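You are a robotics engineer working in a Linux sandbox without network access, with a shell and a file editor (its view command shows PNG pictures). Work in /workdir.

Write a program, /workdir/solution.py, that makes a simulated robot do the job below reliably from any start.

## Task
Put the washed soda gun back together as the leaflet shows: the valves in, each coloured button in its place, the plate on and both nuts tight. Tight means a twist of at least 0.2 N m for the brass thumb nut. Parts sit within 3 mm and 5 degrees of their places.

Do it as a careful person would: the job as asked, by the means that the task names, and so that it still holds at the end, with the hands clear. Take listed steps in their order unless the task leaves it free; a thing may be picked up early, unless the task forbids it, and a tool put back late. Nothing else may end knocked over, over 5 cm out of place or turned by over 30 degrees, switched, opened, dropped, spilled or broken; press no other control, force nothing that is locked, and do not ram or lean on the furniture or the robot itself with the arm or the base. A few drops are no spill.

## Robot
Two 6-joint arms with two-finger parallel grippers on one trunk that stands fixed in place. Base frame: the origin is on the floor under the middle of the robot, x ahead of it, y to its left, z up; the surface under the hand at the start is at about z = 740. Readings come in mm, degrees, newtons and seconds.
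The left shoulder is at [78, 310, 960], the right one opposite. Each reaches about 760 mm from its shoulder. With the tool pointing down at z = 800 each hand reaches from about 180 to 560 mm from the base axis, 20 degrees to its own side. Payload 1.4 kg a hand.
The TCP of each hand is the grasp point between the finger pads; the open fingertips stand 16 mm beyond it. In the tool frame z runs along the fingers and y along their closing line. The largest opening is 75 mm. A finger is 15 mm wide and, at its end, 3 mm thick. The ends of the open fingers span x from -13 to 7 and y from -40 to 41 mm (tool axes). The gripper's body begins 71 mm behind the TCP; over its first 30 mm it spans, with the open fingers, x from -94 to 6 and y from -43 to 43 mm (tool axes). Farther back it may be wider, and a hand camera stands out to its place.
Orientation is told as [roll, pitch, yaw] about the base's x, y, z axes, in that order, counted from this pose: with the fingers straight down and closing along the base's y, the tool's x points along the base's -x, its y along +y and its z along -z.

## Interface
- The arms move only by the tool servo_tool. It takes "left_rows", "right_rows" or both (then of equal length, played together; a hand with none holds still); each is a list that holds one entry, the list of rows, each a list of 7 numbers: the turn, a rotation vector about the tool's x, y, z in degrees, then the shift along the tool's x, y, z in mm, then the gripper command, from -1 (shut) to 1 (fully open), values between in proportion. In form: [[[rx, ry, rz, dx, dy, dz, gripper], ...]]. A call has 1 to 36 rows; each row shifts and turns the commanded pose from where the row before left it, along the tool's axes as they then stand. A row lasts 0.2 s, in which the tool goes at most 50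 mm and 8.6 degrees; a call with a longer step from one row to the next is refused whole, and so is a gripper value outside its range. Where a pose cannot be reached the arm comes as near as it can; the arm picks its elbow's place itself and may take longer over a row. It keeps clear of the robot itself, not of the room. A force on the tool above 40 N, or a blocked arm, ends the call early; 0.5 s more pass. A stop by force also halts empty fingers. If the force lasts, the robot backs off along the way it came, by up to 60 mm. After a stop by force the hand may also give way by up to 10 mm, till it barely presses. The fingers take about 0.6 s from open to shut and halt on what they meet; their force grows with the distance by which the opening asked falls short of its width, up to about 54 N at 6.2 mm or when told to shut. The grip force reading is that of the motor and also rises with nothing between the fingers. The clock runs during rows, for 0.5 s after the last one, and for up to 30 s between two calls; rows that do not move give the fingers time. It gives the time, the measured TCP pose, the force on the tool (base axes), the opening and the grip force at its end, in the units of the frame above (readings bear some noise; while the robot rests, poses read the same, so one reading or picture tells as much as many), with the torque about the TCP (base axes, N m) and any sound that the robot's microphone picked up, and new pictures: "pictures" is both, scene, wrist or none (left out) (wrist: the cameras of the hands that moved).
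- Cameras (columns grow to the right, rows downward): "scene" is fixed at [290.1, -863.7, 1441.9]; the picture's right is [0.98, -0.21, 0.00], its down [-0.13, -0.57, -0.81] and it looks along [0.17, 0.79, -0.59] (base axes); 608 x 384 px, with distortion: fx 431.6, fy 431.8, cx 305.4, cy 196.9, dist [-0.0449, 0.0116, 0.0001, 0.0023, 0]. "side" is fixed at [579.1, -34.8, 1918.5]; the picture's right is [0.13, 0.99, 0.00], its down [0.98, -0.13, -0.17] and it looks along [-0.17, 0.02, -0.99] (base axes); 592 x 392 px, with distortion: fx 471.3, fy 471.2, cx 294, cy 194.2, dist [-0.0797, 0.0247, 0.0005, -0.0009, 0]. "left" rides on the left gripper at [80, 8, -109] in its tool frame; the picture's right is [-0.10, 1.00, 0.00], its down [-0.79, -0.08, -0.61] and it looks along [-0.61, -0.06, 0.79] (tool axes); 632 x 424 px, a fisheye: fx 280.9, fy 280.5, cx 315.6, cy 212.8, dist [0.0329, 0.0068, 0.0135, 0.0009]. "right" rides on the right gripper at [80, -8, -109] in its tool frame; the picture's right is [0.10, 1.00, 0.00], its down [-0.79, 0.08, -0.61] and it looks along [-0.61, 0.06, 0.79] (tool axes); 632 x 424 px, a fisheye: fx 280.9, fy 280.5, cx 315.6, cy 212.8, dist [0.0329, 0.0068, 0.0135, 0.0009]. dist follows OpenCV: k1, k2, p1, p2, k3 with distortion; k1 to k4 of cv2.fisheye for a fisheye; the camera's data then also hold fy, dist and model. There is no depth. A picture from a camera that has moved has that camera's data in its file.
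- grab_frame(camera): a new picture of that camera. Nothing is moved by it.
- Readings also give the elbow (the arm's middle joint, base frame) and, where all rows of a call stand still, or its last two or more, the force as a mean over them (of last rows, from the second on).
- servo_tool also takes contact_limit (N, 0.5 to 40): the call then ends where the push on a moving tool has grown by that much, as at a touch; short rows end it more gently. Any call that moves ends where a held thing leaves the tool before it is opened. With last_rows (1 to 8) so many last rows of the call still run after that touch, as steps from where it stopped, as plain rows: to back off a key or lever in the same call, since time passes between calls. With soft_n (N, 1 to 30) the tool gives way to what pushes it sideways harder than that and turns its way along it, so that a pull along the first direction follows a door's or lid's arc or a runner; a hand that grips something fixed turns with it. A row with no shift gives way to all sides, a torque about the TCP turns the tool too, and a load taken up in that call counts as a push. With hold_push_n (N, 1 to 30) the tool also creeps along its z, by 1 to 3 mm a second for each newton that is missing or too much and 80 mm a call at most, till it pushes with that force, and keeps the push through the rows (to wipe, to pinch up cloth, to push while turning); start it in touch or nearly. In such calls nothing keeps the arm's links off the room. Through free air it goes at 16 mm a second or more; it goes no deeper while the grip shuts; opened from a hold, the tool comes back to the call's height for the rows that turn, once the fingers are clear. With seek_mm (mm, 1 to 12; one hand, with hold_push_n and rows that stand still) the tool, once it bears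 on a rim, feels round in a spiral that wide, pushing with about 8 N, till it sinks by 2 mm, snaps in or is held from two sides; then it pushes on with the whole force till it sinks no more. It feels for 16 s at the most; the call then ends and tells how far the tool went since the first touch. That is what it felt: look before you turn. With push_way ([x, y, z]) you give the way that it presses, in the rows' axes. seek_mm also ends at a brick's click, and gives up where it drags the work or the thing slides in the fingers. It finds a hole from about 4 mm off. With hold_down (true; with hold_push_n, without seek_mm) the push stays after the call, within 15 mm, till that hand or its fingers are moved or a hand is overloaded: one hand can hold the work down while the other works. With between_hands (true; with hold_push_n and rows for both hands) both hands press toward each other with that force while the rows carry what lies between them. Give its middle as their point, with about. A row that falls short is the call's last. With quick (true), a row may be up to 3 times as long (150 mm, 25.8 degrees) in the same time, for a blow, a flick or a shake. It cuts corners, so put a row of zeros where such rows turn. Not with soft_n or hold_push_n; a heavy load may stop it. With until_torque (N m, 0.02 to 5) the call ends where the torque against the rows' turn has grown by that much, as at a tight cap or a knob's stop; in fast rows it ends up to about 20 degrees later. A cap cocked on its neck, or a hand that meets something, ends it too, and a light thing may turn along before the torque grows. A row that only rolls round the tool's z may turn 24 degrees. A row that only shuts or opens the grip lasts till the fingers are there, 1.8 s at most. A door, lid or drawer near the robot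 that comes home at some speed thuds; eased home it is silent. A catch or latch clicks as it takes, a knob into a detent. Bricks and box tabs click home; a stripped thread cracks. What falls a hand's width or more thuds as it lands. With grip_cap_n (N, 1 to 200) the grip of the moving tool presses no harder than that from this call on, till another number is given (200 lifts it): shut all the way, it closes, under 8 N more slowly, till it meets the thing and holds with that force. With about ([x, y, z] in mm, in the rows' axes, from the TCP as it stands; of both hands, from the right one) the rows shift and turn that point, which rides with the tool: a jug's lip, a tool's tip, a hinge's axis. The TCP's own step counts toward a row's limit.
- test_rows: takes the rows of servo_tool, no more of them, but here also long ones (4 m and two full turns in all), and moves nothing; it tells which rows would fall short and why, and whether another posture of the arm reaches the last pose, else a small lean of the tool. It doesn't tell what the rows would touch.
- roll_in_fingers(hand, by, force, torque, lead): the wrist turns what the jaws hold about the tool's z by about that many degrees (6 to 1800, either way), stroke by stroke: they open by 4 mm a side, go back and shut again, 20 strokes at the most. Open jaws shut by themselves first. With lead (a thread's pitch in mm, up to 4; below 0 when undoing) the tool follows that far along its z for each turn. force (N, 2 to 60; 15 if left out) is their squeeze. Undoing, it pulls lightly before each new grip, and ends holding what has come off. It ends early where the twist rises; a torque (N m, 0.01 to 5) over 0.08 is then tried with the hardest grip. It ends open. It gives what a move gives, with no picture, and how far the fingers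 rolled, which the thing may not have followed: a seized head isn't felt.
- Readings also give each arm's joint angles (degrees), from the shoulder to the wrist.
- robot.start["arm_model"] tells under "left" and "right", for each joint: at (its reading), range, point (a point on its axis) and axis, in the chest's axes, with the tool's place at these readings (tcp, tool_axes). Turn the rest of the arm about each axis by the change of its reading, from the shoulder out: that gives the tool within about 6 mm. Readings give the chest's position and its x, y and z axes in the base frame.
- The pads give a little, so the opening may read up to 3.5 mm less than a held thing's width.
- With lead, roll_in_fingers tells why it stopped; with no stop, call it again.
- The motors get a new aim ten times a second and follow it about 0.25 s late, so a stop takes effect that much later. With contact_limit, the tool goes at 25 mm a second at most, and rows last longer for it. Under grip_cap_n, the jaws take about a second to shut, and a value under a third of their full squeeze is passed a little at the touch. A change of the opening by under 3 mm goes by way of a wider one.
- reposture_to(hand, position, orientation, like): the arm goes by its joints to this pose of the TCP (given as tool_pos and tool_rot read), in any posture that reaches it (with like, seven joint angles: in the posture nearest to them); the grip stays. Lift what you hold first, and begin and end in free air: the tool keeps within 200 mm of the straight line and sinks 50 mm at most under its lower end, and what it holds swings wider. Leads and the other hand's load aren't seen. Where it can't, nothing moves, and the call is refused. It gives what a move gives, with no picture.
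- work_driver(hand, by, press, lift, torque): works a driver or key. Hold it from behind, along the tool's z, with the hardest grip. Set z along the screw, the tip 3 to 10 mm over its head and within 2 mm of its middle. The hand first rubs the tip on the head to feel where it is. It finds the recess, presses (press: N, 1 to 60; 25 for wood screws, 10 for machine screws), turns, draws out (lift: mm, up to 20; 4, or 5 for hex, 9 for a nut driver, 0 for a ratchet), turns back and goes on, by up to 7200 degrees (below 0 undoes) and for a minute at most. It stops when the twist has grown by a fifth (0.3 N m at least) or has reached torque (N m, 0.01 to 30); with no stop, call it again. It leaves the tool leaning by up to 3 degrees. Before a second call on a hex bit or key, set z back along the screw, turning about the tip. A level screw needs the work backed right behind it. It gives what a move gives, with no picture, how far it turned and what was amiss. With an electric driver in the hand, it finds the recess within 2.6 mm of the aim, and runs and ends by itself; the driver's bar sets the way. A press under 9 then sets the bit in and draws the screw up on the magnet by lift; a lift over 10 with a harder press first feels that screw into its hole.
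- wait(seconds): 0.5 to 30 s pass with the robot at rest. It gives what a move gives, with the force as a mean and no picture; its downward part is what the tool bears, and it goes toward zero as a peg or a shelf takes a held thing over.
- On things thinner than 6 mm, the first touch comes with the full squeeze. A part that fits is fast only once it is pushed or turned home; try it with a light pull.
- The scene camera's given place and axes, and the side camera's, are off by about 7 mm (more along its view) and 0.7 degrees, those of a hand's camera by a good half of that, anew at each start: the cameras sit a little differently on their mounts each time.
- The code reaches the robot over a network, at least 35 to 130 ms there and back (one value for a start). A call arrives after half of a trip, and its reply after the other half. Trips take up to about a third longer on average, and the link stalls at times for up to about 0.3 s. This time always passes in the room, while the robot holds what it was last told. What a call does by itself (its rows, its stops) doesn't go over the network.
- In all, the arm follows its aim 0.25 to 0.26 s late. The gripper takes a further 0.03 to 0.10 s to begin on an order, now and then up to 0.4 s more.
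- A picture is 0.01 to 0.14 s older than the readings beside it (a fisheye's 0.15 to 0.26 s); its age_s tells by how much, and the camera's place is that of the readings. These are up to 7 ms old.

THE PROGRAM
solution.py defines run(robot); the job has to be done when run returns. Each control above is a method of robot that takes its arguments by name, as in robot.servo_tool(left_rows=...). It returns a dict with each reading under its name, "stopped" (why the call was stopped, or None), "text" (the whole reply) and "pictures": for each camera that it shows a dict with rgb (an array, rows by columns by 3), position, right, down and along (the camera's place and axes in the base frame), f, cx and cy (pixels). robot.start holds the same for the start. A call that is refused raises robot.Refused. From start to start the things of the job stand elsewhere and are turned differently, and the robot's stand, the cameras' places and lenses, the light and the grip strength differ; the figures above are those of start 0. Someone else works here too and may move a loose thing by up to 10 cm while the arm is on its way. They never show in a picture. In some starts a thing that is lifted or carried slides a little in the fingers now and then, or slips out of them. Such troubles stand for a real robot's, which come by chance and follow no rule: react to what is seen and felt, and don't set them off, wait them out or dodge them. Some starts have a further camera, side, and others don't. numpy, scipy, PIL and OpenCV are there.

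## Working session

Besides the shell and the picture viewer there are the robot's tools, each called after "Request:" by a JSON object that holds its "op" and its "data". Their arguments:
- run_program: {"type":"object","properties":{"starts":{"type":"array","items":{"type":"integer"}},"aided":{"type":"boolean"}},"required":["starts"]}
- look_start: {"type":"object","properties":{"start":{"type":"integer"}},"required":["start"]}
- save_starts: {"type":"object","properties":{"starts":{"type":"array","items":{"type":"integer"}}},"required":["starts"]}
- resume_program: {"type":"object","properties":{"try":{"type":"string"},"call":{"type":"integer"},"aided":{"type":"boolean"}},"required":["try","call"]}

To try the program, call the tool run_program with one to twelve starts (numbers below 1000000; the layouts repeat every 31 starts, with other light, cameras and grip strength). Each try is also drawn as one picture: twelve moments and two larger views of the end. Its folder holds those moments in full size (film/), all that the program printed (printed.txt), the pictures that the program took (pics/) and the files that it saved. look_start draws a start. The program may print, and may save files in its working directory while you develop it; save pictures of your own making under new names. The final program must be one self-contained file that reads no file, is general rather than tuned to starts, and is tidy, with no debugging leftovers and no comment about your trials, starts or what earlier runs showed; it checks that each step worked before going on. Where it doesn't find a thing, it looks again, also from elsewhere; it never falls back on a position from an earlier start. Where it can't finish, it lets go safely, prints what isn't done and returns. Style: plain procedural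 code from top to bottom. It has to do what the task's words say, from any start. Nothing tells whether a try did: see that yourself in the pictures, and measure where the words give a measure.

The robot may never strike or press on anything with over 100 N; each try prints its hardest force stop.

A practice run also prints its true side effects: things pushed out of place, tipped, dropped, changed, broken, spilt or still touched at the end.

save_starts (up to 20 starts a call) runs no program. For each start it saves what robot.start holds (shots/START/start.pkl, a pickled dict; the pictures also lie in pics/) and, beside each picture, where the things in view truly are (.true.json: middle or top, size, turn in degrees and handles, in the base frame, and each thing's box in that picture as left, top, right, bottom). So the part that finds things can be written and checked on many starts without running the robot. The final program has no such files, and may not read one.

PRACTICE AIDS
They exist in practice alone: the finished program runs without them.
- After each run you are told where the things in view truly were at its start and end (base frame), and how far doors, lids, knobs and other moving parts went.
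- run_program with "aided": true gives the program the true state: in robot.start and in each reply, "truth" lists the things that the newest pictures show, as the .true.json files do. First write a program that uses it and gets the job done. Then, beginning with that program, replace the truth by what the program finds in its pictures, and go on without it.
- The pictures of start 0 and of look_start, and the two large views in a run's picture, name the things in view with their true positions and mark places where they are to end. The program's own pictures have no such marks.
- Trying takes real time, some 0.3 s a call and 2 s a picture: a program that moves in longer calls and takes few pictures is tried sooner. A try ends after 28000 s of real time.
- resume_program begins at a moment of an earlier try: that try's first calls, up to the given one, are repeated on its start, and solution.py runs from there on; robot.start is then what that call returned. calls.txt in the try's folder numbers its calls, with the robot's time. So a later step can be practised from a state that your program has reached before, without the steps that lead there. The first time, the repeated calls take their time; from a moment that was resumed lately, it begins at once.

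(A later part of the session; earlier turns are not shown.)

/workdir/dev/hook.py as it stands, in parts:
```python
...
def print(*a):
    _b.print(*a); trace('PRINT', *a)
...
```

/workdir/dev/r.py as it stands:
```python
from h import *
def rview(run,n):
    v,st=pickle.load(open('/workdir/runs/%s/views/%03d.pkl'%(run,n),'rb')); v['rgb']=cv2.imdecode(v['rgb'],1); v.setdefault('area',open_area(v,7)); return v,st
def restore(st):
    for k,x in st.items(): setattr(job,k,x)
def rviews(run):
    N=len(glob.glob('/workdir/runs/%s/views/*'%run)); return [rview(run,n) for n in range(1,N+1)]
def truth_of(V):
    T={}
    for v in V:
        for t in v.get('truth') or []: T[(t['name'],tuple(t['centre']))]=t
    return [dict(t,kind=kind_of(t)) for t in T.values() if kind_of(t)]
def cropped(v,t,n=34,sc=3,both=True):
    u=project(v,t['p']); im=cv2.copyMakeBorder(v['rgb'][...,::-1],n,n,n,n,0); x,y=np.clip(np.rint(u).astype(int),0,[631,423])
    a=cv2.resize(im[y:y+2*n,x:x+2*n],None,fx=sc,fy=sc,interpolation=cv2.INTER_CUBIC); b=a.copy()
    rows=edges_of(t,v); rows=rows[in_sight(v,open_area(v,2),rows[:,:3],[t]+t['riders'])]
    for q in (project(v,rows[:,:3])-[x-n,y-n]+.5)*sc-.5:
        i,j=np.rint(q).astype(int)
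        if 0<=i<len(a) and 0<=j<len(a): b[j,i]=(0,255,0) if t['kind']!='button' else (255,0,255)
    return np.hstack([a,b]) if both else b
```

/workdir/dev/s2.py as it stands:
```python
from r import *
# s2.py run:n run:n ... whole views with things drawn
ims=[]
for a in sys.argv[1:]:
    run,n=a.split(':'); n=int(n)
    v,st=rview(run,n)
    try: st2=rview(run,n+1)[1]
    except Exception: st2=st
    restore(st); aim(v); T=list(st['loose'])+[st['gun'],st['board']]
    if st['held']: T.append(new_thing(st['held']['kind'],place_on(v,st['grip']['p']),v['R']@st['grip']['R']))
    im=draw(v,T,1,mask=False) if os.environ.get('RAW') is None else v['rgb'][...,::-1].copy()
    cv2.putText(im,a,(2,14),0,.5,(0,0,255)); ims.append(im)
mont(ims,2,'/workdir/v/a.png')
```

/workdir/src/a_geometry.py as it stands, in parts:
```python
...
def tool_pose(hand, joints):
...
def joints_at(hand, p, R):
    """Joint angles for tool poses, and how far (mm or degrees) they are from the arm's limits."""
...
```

View /workdir/v/a.png

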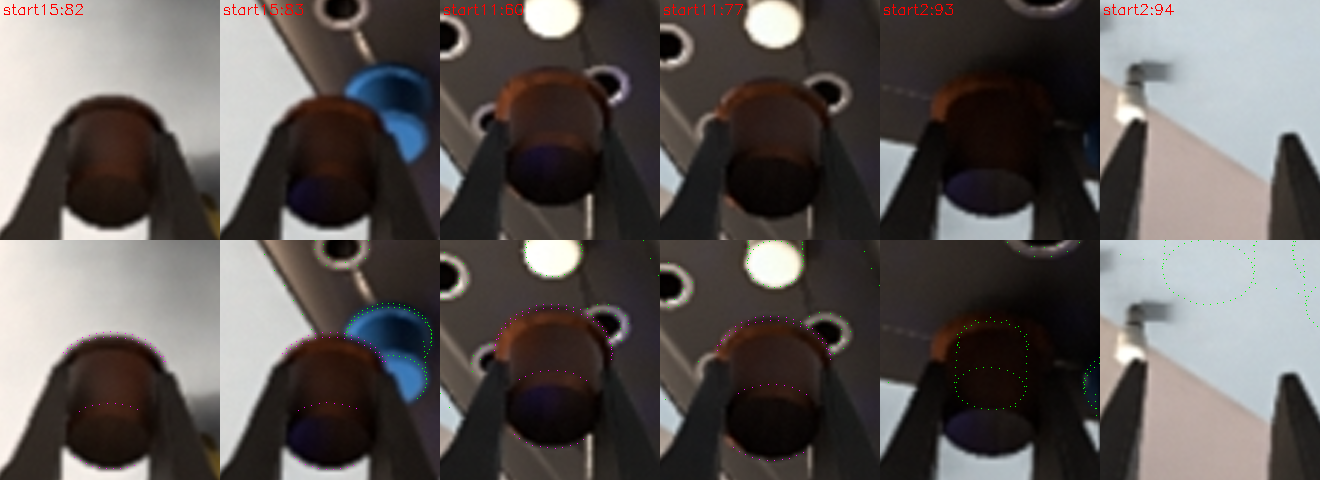

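```bash
cd /workdir; W=210 ./lg 025_start2 490 500 XXX | grep -v "spot\|share"; cd dev; rm -f ../v/a.png; RAW=1 python s2.py 025_start2:93 025_start2:94 025_start11:80 025_start2:95
```

```text
v 490/88 . 179 r 11 [462.7 66.8 868.2] off [-1. 1.4 9.2] F [-1.2, -0.2, 0.0] Mz -0.02 w 15.8 
v 490/88 put 0 arm miss [-0.9 0.71 -2.54]
v 491/88 . 180 r 2 [462.2 66.5 867.4] off [-0.5 -0.4 -0.7] F [0.8, 0.4, 0.3] Mz -0.01 w 15.8 
v92 491/88 gun [453.78 62. 839.75] moved [1.09 -0.04 0.31] tilt 1.67 0.53
v92 491/88 held [1.71 0.04 16.64] axis [-0.39 0. -0.92] moved [-0.09 -0.03 0.03] False at [465.51 69.32 851.28] ('brown ', [458.0, 63.0, 850.0], 'tilt', 3, 'yaw', 104.0)
v92 491/88 off seat [-0.21 -0.1] over entry -6.55 tilt 0.76 yaw 99.74
v92 492/88 . 181 r 4 [461.5 66.9 864.7] off [3.9 4. 13.4] F [-1.3, -1.2, 1.4] Mz -0.02 w 15.8 
v92 493/88 . 182 r 2 [461.7 67.2 866.] off [0.3 0.3 1.3] F [-2.2, -1.6, -1.3] Mz -0.01 w 15.8 
v93 493/88 gun [453.34 62.55 839.43] moved [-0.44 0.55 -0.32] tilt 1.73 0.63
v93 493/88 held [1.67 0.02 16.68] axis [-0.39 0. -0.92] moved [-0.03 -0.02 0.04] False at [464.94 70.09 849.79] ('brown ', [458.0, 63.0, 849.0], 'tilt', 3, 'yaw', 104.0)
v93 493/88 off seat [0.19 0.19] over entry -7.71 tilt 0.59 yaw 99.79
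v93 493/88 home 3 amiss 0.38 along -0.88
v93 494/88 . 183 r 2 [462.5 66.9 868.5] off [0.8 -0.2 2.5] F [-0.9, -0.8, 0.1] Mz 0.0 w 21.6 
v93 496/88 . 184 r 6 [462.5 67. 898.] off [0.8 0.8 -0.3] F [1.8, 1.2, 0.6] Mz -0.01 w 21.6 
v94 496/89 gun [453.49 59.83 837.59] moved [0.15 -2.72 -1.84] tilt 1.79 0.06
v94 496/89 PRINT brown button: the gun is not where it was
v94 498/89 . 185 r 5 [467.3 72. 972.] off [2.2 2.5 10.5] F [-0.6, -0.8, 0.7] Mz -0.01 w 21.6 
v94 500/89 . 186 r 6 [417.6 52.5 950.2] off [-1.1 -3.6 -7.6] F [-1.2, -2.6, -2.2] Mz 0.03 w 7.5 
```

View /workdir/v/a.png

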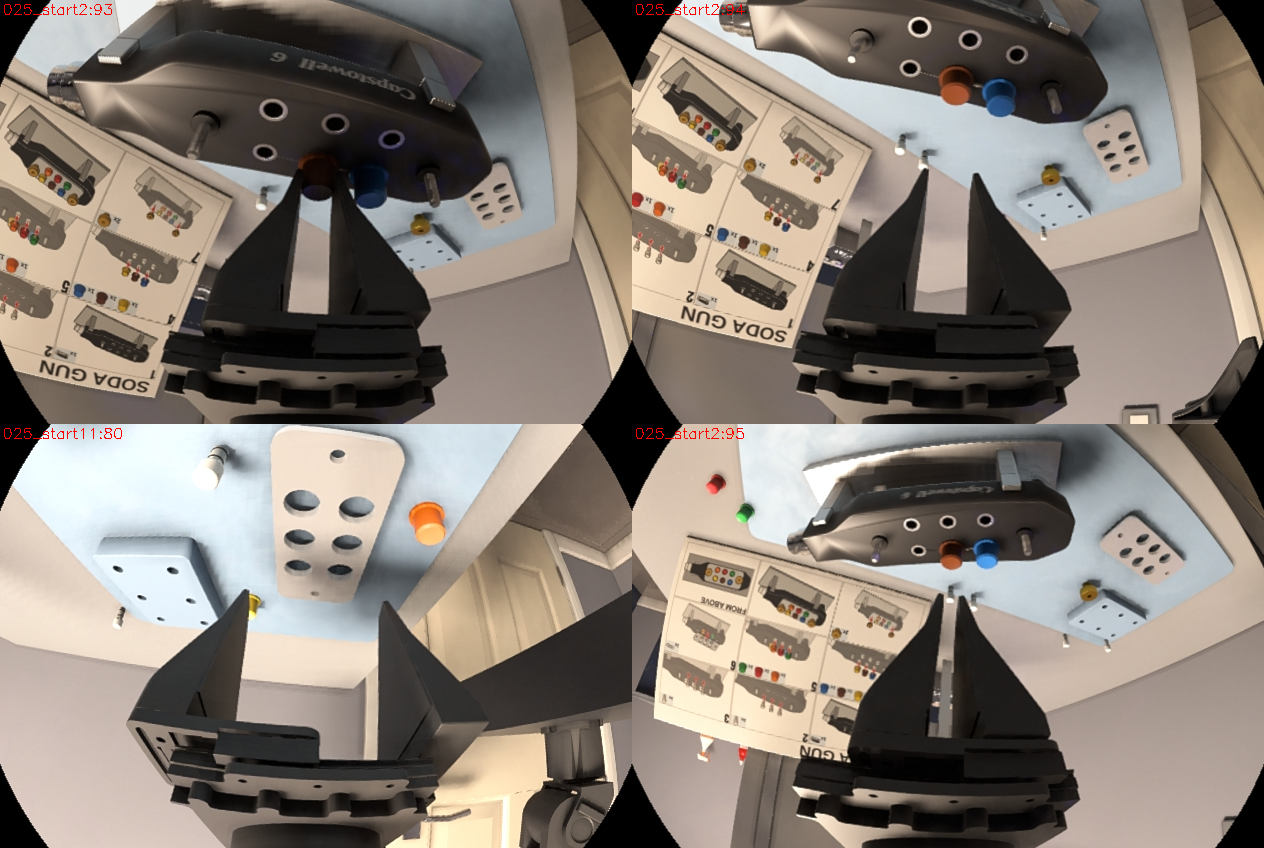

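```bash
cd /workdir/dev; cat > o2.py <<'EOF'
from r import *
for n in (92,93,94,95):
    v,st=rview('025_start2',n); restore(st); aim(v)
    print(n,v['hand'],v['joints'],v['p'],v['R'][:,2],joints_at(v['hand'],*tool_pose(v['hand'],v['joints']))[1], 'cmd',st['command'][v['hand']], st['offsets'][v['hand']])
EOF
python o2.py; sed -n 183,187p ../runs/025_start2/calls.txt | cut -c1-700; ls ../runs/025_start2/pics | sed -n 185,192p; rm -f ../v/a.png; python s2.py 025_start2:94 025_start11:80
```

```text
92 right [41.6  59.94 41.2  60.96 -0.55  0.47] [462.22  66.45 867.43] [ 0.27  0.24 -0.93] 14.718877455957625 cmd [41.59 59.85 41.23 60.82 -0.55  0.47] [ 0.87 -1.09 -0.49 -2.7   0.06 -0.19]
93 right [41.56 60.35 40.72 61.24 -0.14  0.44] [461.73  67.15 865.98] [ 0.26  0.24 -0.93] 14.20410878550831 cmd [41.53 60.32 41.06 61.03 -0.06  0.51] [ 0.87 -1.09 -0.49 -2.7   0.06 -0.19]
94 right [41.53 67.8  18.59 76.61 -0.23  0.41] [462.48  67.03 897.96] [ 0.26  0.23 -0.94] 0.45644595623275563 cmd [41.49 65.6  22.95 74.41 -0.15  0.47] [ 0.87 -1.09 -0.49 -2.7   0.06 -0.19]
95 right [ 45.18  43.9   52.    65.68 -10.65  24.11] [417.62  52.46 950.16] [ 0.38  0.13 -0.91] 22.319072140200717 cmd [ 45.43  43.78  50.7   65.98 -10.85  24.32] [ 0.87 -1.09 -0.49 -2.7   0.06 -0.19]
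183 494.3 s servo_tool
184 496.3 s servo_tool
185 498.0 s servo_tool
186 500.3 s servo_tool
187 504.9 s servo_tool
205_right.json
205_right.png
207_right.json
207_right.png
210_right.json
210_right.png
211_right.json
211_right.png
```

View /workdir/v/a.png

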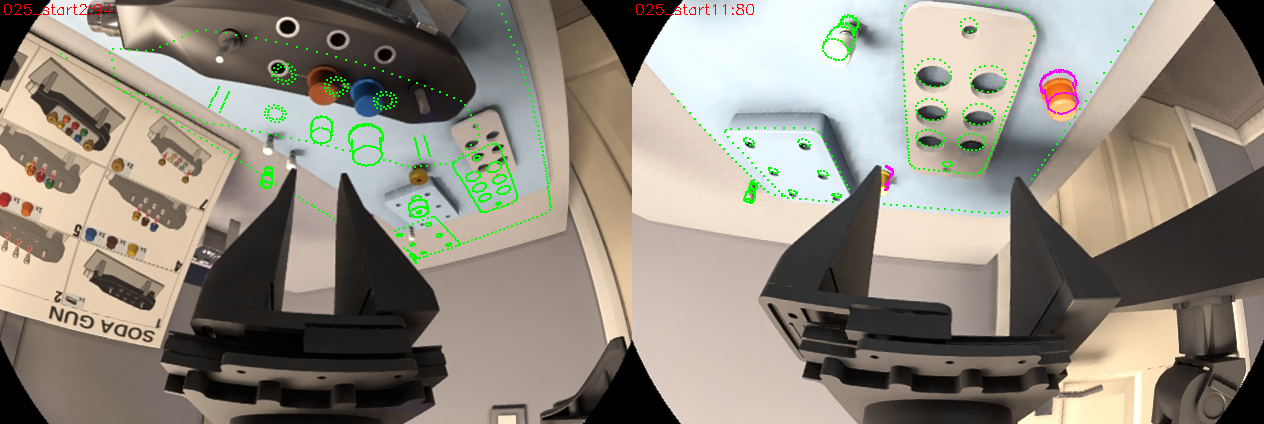

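```bash
cd /workdir; for s in 0 1 2 6 9 11 12 15; do grep -E "FIT|put .* arm miss|off seat|home|seated" runs/025_start$s/log.txt | sed 's/  */ /g; s/\[ /[/g; s/ \]/]/g' | awk '/FIT/{printf "\n%s %s L%s:", $3,$8,$10; next} / put /{printf " PUT%s(%s %s %s)", $3,$6,$7,$8; next} /off seat/{printf " o%s %s e%s", $4,$5,$8; next} /home/{printf " H%s:%s/%s",$3,$5,$7; next} /seated/{printf " S%s %s %s", $5,$6,$7}' | grep PUT | tr -d '[]' | cut -c1-250; done
```

```text
valve left L10.0: o-4. 0.1 e9.33 PUT0(-0.41 0.11 -1.02) o-1.45 -0.27 e-7.33 o0.06 0.06 e-16.94 H3:0.28/0.34 S0.1 0.59 0.5
valve right L15.0: o-6.23 0.84 e7.88 PUT0(-0.81 0.52 -1.64) o-2.38 0.04 e-7.41 o0.01 -0.14 e-17.29 H3:0.44/0.69 S-0.78 0.74 0.64
button left L10.0: o4.46 -0.19 e3.59 PUT0(-1.06 0.23 -0.57) o-0.09 0.05 e-9.18 o-0.28 0.15 e-9.14 H3:0.23/0.71 S-0.35 0.53 0.37
button right L15.0: o-2.84 0.13 e5.46 PUT0(-0.36 0.02 -1.85) o-0.09 0.45 e-6.32 o0.44 0.43 e-9.15 H3:0.8/0.26 S-0.56 0.57 0.64
nut right L20.0: o-3.61 -2.13 e5.44 PUT0(-0.51 0.36 0.68) o0.07 0.25 e-8.57 o0.06 0.23 e-8.71 H3:0.49/0.61 S-0.05 0.7 0.68
valve right L10.0: o-5.05 -0.88 e8.53 PUT0(-0.29 0.28 -3.42) o-2.05 0.03 e-3.65 o-2.13 -0.05 e-3.68 H3:8.29/-9.78 o-1.29 -0.1 e-3.61 H7:7.67/-10.4 PUT0(0.25 -0.07 -1.74) o-1.86 -0.24 e-4.93 o-0.61 -0.16 e-13.58 H3:1.98/-2.16 o-0.46 -0.19 e-13.59 H7:1
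valve left L10.0: o-2.38 -0.14 e9.05 PUT0(-0.58 -0.92 -3.28) o-1.76 0.22 e-4.28 o-0.21 0.11 e-17.39 H3:0.34/0.9 S0.02 0.53 0.24
button right L10.0: o-2.41 0.46 e7.01 PUT0(-0.27 -0.94 0.85) o-0.18 0.26 e-8.72 o0.29 0.41 e-8.41 H3:0.46/-0.24 S-0.03 0.74 0.8
button left L30.0: o-6.28 2.48 e6.6 PUT0(-0.28 -0.15 -0.52) o0.01 0.5 e-7.64 o1.3 -0.05 e-8.45 H3:0.63/-1.45 S-0.17 0.48 0.49
nut right L10.0: o-0.87 -1.96 e5.54 PUT0(-0.02 -0.3 -0.09) o-0.69 -0.37 e-8.67 o-0.91 -0.44 e-9.28 H3:0.53/1.76 S-0.07 0.63 0.61
valve left L10.0: o-0.52 1.91 e7.34 PUT0(0.12 0.46 -4.93) o-1.83 0.32 e-2.1 o-1.97 0.28 e-2.06 H3:9.16/-11.16 o-1.92 0.24 e-2.13 H7:9.09/-11.14 PUT0(-0.35 0.47 0.42) o-0.1 -0.02 e-10.03 o0.41 0.01 e-15.33 H3:0.31/-1.27 S-1.12 0.61 0.41
valve left L10.0: o0.88 2.11 e2.62 PUT0(-0.18 0.74 -1.12) o-0.68 0.04 e-9.06 o0.24 0.14 e-16.72 H3:0.33/0.03 S0.35 0.58 0.45
button left L10.0: o-3.51 0.67 e6.85 PUT0(-0.5 0.48 -0.27) o-0.13 -0.63 e-8.87 o0.49 -0.11 e-10.15 H3:1.28/1.06 S-0.45 0.61 0.63
button right L25.0: o-8.42 0.09 e13.85 PUT0(-0.9 0.71 -2.54) o-0.21 -0.1 e-6.55 o0.19 0.19 e-7.71 H3:0.38/-0.88
nut left L10.0: o7.34 -1.14 e0.7 PUT0(0.25 0.49 0.83) o0.05 -0.03 e-9.05 o0.53 -0.09 e-7.86 H3:0.3/-0.51 S-0.15 0.77 0.58
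valve left L15.0: o-8.47 0.61 e8.92 PUT0(-1.34 0.67 -2.1) o-4.36 -0.4 e-4.03 o-0.22 -0.33 e-17.29 H3:0.39/0.9 S-0.6 0.75 0.57
valve left L10.0: o-5.74 0.89 e11.27 PUT0(-0.01 1. 1.57) o-2.73 -0.15 e-7.41 o-0.82 -0.04 e-16.02 H3:0.89/0.12 S0.25 0.63 0.51
button right L15.0: o-9.51 2.3 e12.37 PUT0(-1.36 0.94 1.87) o-1.35 -0.27 e-8.5 o-1.95 -0.27 e-9.33 H3:1.01/2.16 S0.41 0.67 0.74
valve left L10.0: o-4.12 1.01 e8.23 PUT0(0.16 1.21 -1.24) o-2.2 0.02 e-6.33 o0.21 0.37 e-17.19 H3:0.66/0.43 S-0.58 0.55 0.39
valve left L10.0: o-3.99 1.37 e8.86 PUT0(-0.12 0.24 -5.16) o-0.97 -0.32 e-2.03 o-1.45 0.14 e-18.04 H3:0.39/2.27 S-0.49 0.51 0.31
button left L20.0: o-2.39 0.95 e4.17 PUT0(-2.11 -0.59 -4.84) o-3.67 0.56 e-2.17 o-1.91 0.06 e-10.47 H3:0.29/3.22 S-0.2 0.48 0.48
button right L30.0: o-8.83 0.41 e8.61 PUT0(0. 0.47 -1.46) o-1.15 0.51 e-5.69 o-0.14 0.15 e-8.45 H3:0.18/0.11 S-0.6 0.55 0.6
valve left L15.0: o-8.47 0.83 e10.93 PUT0(-0.05 0.59 -2.36) o-1.8 0.31 e-6.7 o1.11 0.26 e-17.79 H3:1.52/0.34 S-1.2 0.58 0.45
valve left L15.0: o-5.04 -1.15 e10.03 PUT0(-0.37 -0.43 -0.62) o-2.06 -0.11 e-7.97 o-0.06 -0.28 e-16.43 H3:0.29/-0.01 S-0.1 0.53 0.43
button right L10.0: o-2.43 0.71 e8.1 PUT0(0.06 0.11 -0.47) o-0.31 0.36 e-7.18 o1.21 0.73 e-8.72 H3:1.3/-0.55 S-0.49 0.73 0.8
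nut right L10.0: o0.41 -0.42 e6.04 PUT0(-0.81 -0.62 -5.) o-1.98 0.85 e-3.19 o-2.42 0.89 e-4.02 H3:4.0/-1.79 o-0.66 1.03 e-3.71 H7:2.96/-3.29 PUT0(-0.81 0.81 0.85) o-1.64 -0.55 e-8.24 o-1.25 -0.48 e-8.51 H3:0.87/1.29 S-0.01 0.66 0.65
valve left L10.0: o-2.07 1. e6.04 PUT0(0.74 0.43 -0.35) o-0.31 -0.19 e-8.5 o0.82 0.05 e-16.29 H3:0.55/-0.7 S-0.38 0.52 0.44
valve right L10.0: o-0.61 0.91 e4.65 PUT0(-1.78 -0.44 -1.88) o-3.73 0.71 e-5.19 o-1.5 0.43 e-18.23 H3:0.46/2.52 S-0.3 0.77 0.68
button right L10.0: o-1.59 2.39 e9.26 PUT0(-1.22 -0.37 -2.) o-1.48 1.11 e-5.2 o-1.91 0.33 e-8.73 H3:1.37/1.46 S-0.02 0.7 0.72
nut right L10.0: o-2.47 2.39 e6.94 PUT0(-0.97 0.91 -0.2) o-0.61 -0.24 e-7.25 o-0.15 -0.49 e-8.59 H3:0.55/0.61 S-0.1 0.57 0.63
valve left L15.0: o-3.07 -0.69 e2.89 PUT0(-0.78 0.25 -0.35) o-2.12 -0.1 e-10.29 o-0.18 0.34 e-17.83 H3:0.68/1.29 S-0.24 0.72 0.64
button right L15.0: o-2.96 0.54 e7.05 PUT0(-1.1 0.2 0.87) o-1.2 -0.21 e-8.59 o-0.63 0.19 e-9.73 H3:0.29/1.52 S-0.34 0.58 0.65
button right L10.0: o-1.67 0.55 e7.25 PUT0(-0.62 1.34 -1.22) o-0.64 -0.53 e-7.14 o1.24 0.13 e-10.66 H3:2.16/0.96 o1.72 0.33 e-10.71 H7:2.57/0.7 PUT0(-0.08 0.37 0.14) o-0.67 0.14 e-8.66 o0.88 0.82 e-10.75 H3:2.09/1.33 o1.45 0.99 e-10.85 H7:2.62/1.04 P
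nut left L15.0: o-2.37 1.75 e3.2 PUT0(-1.8 1.12 2.07) o-1. -0.44 e-9.39 o-0.68 -0.43 e-9.23 H3:0.38/1.66 S-0.06 0.64 0.39
```

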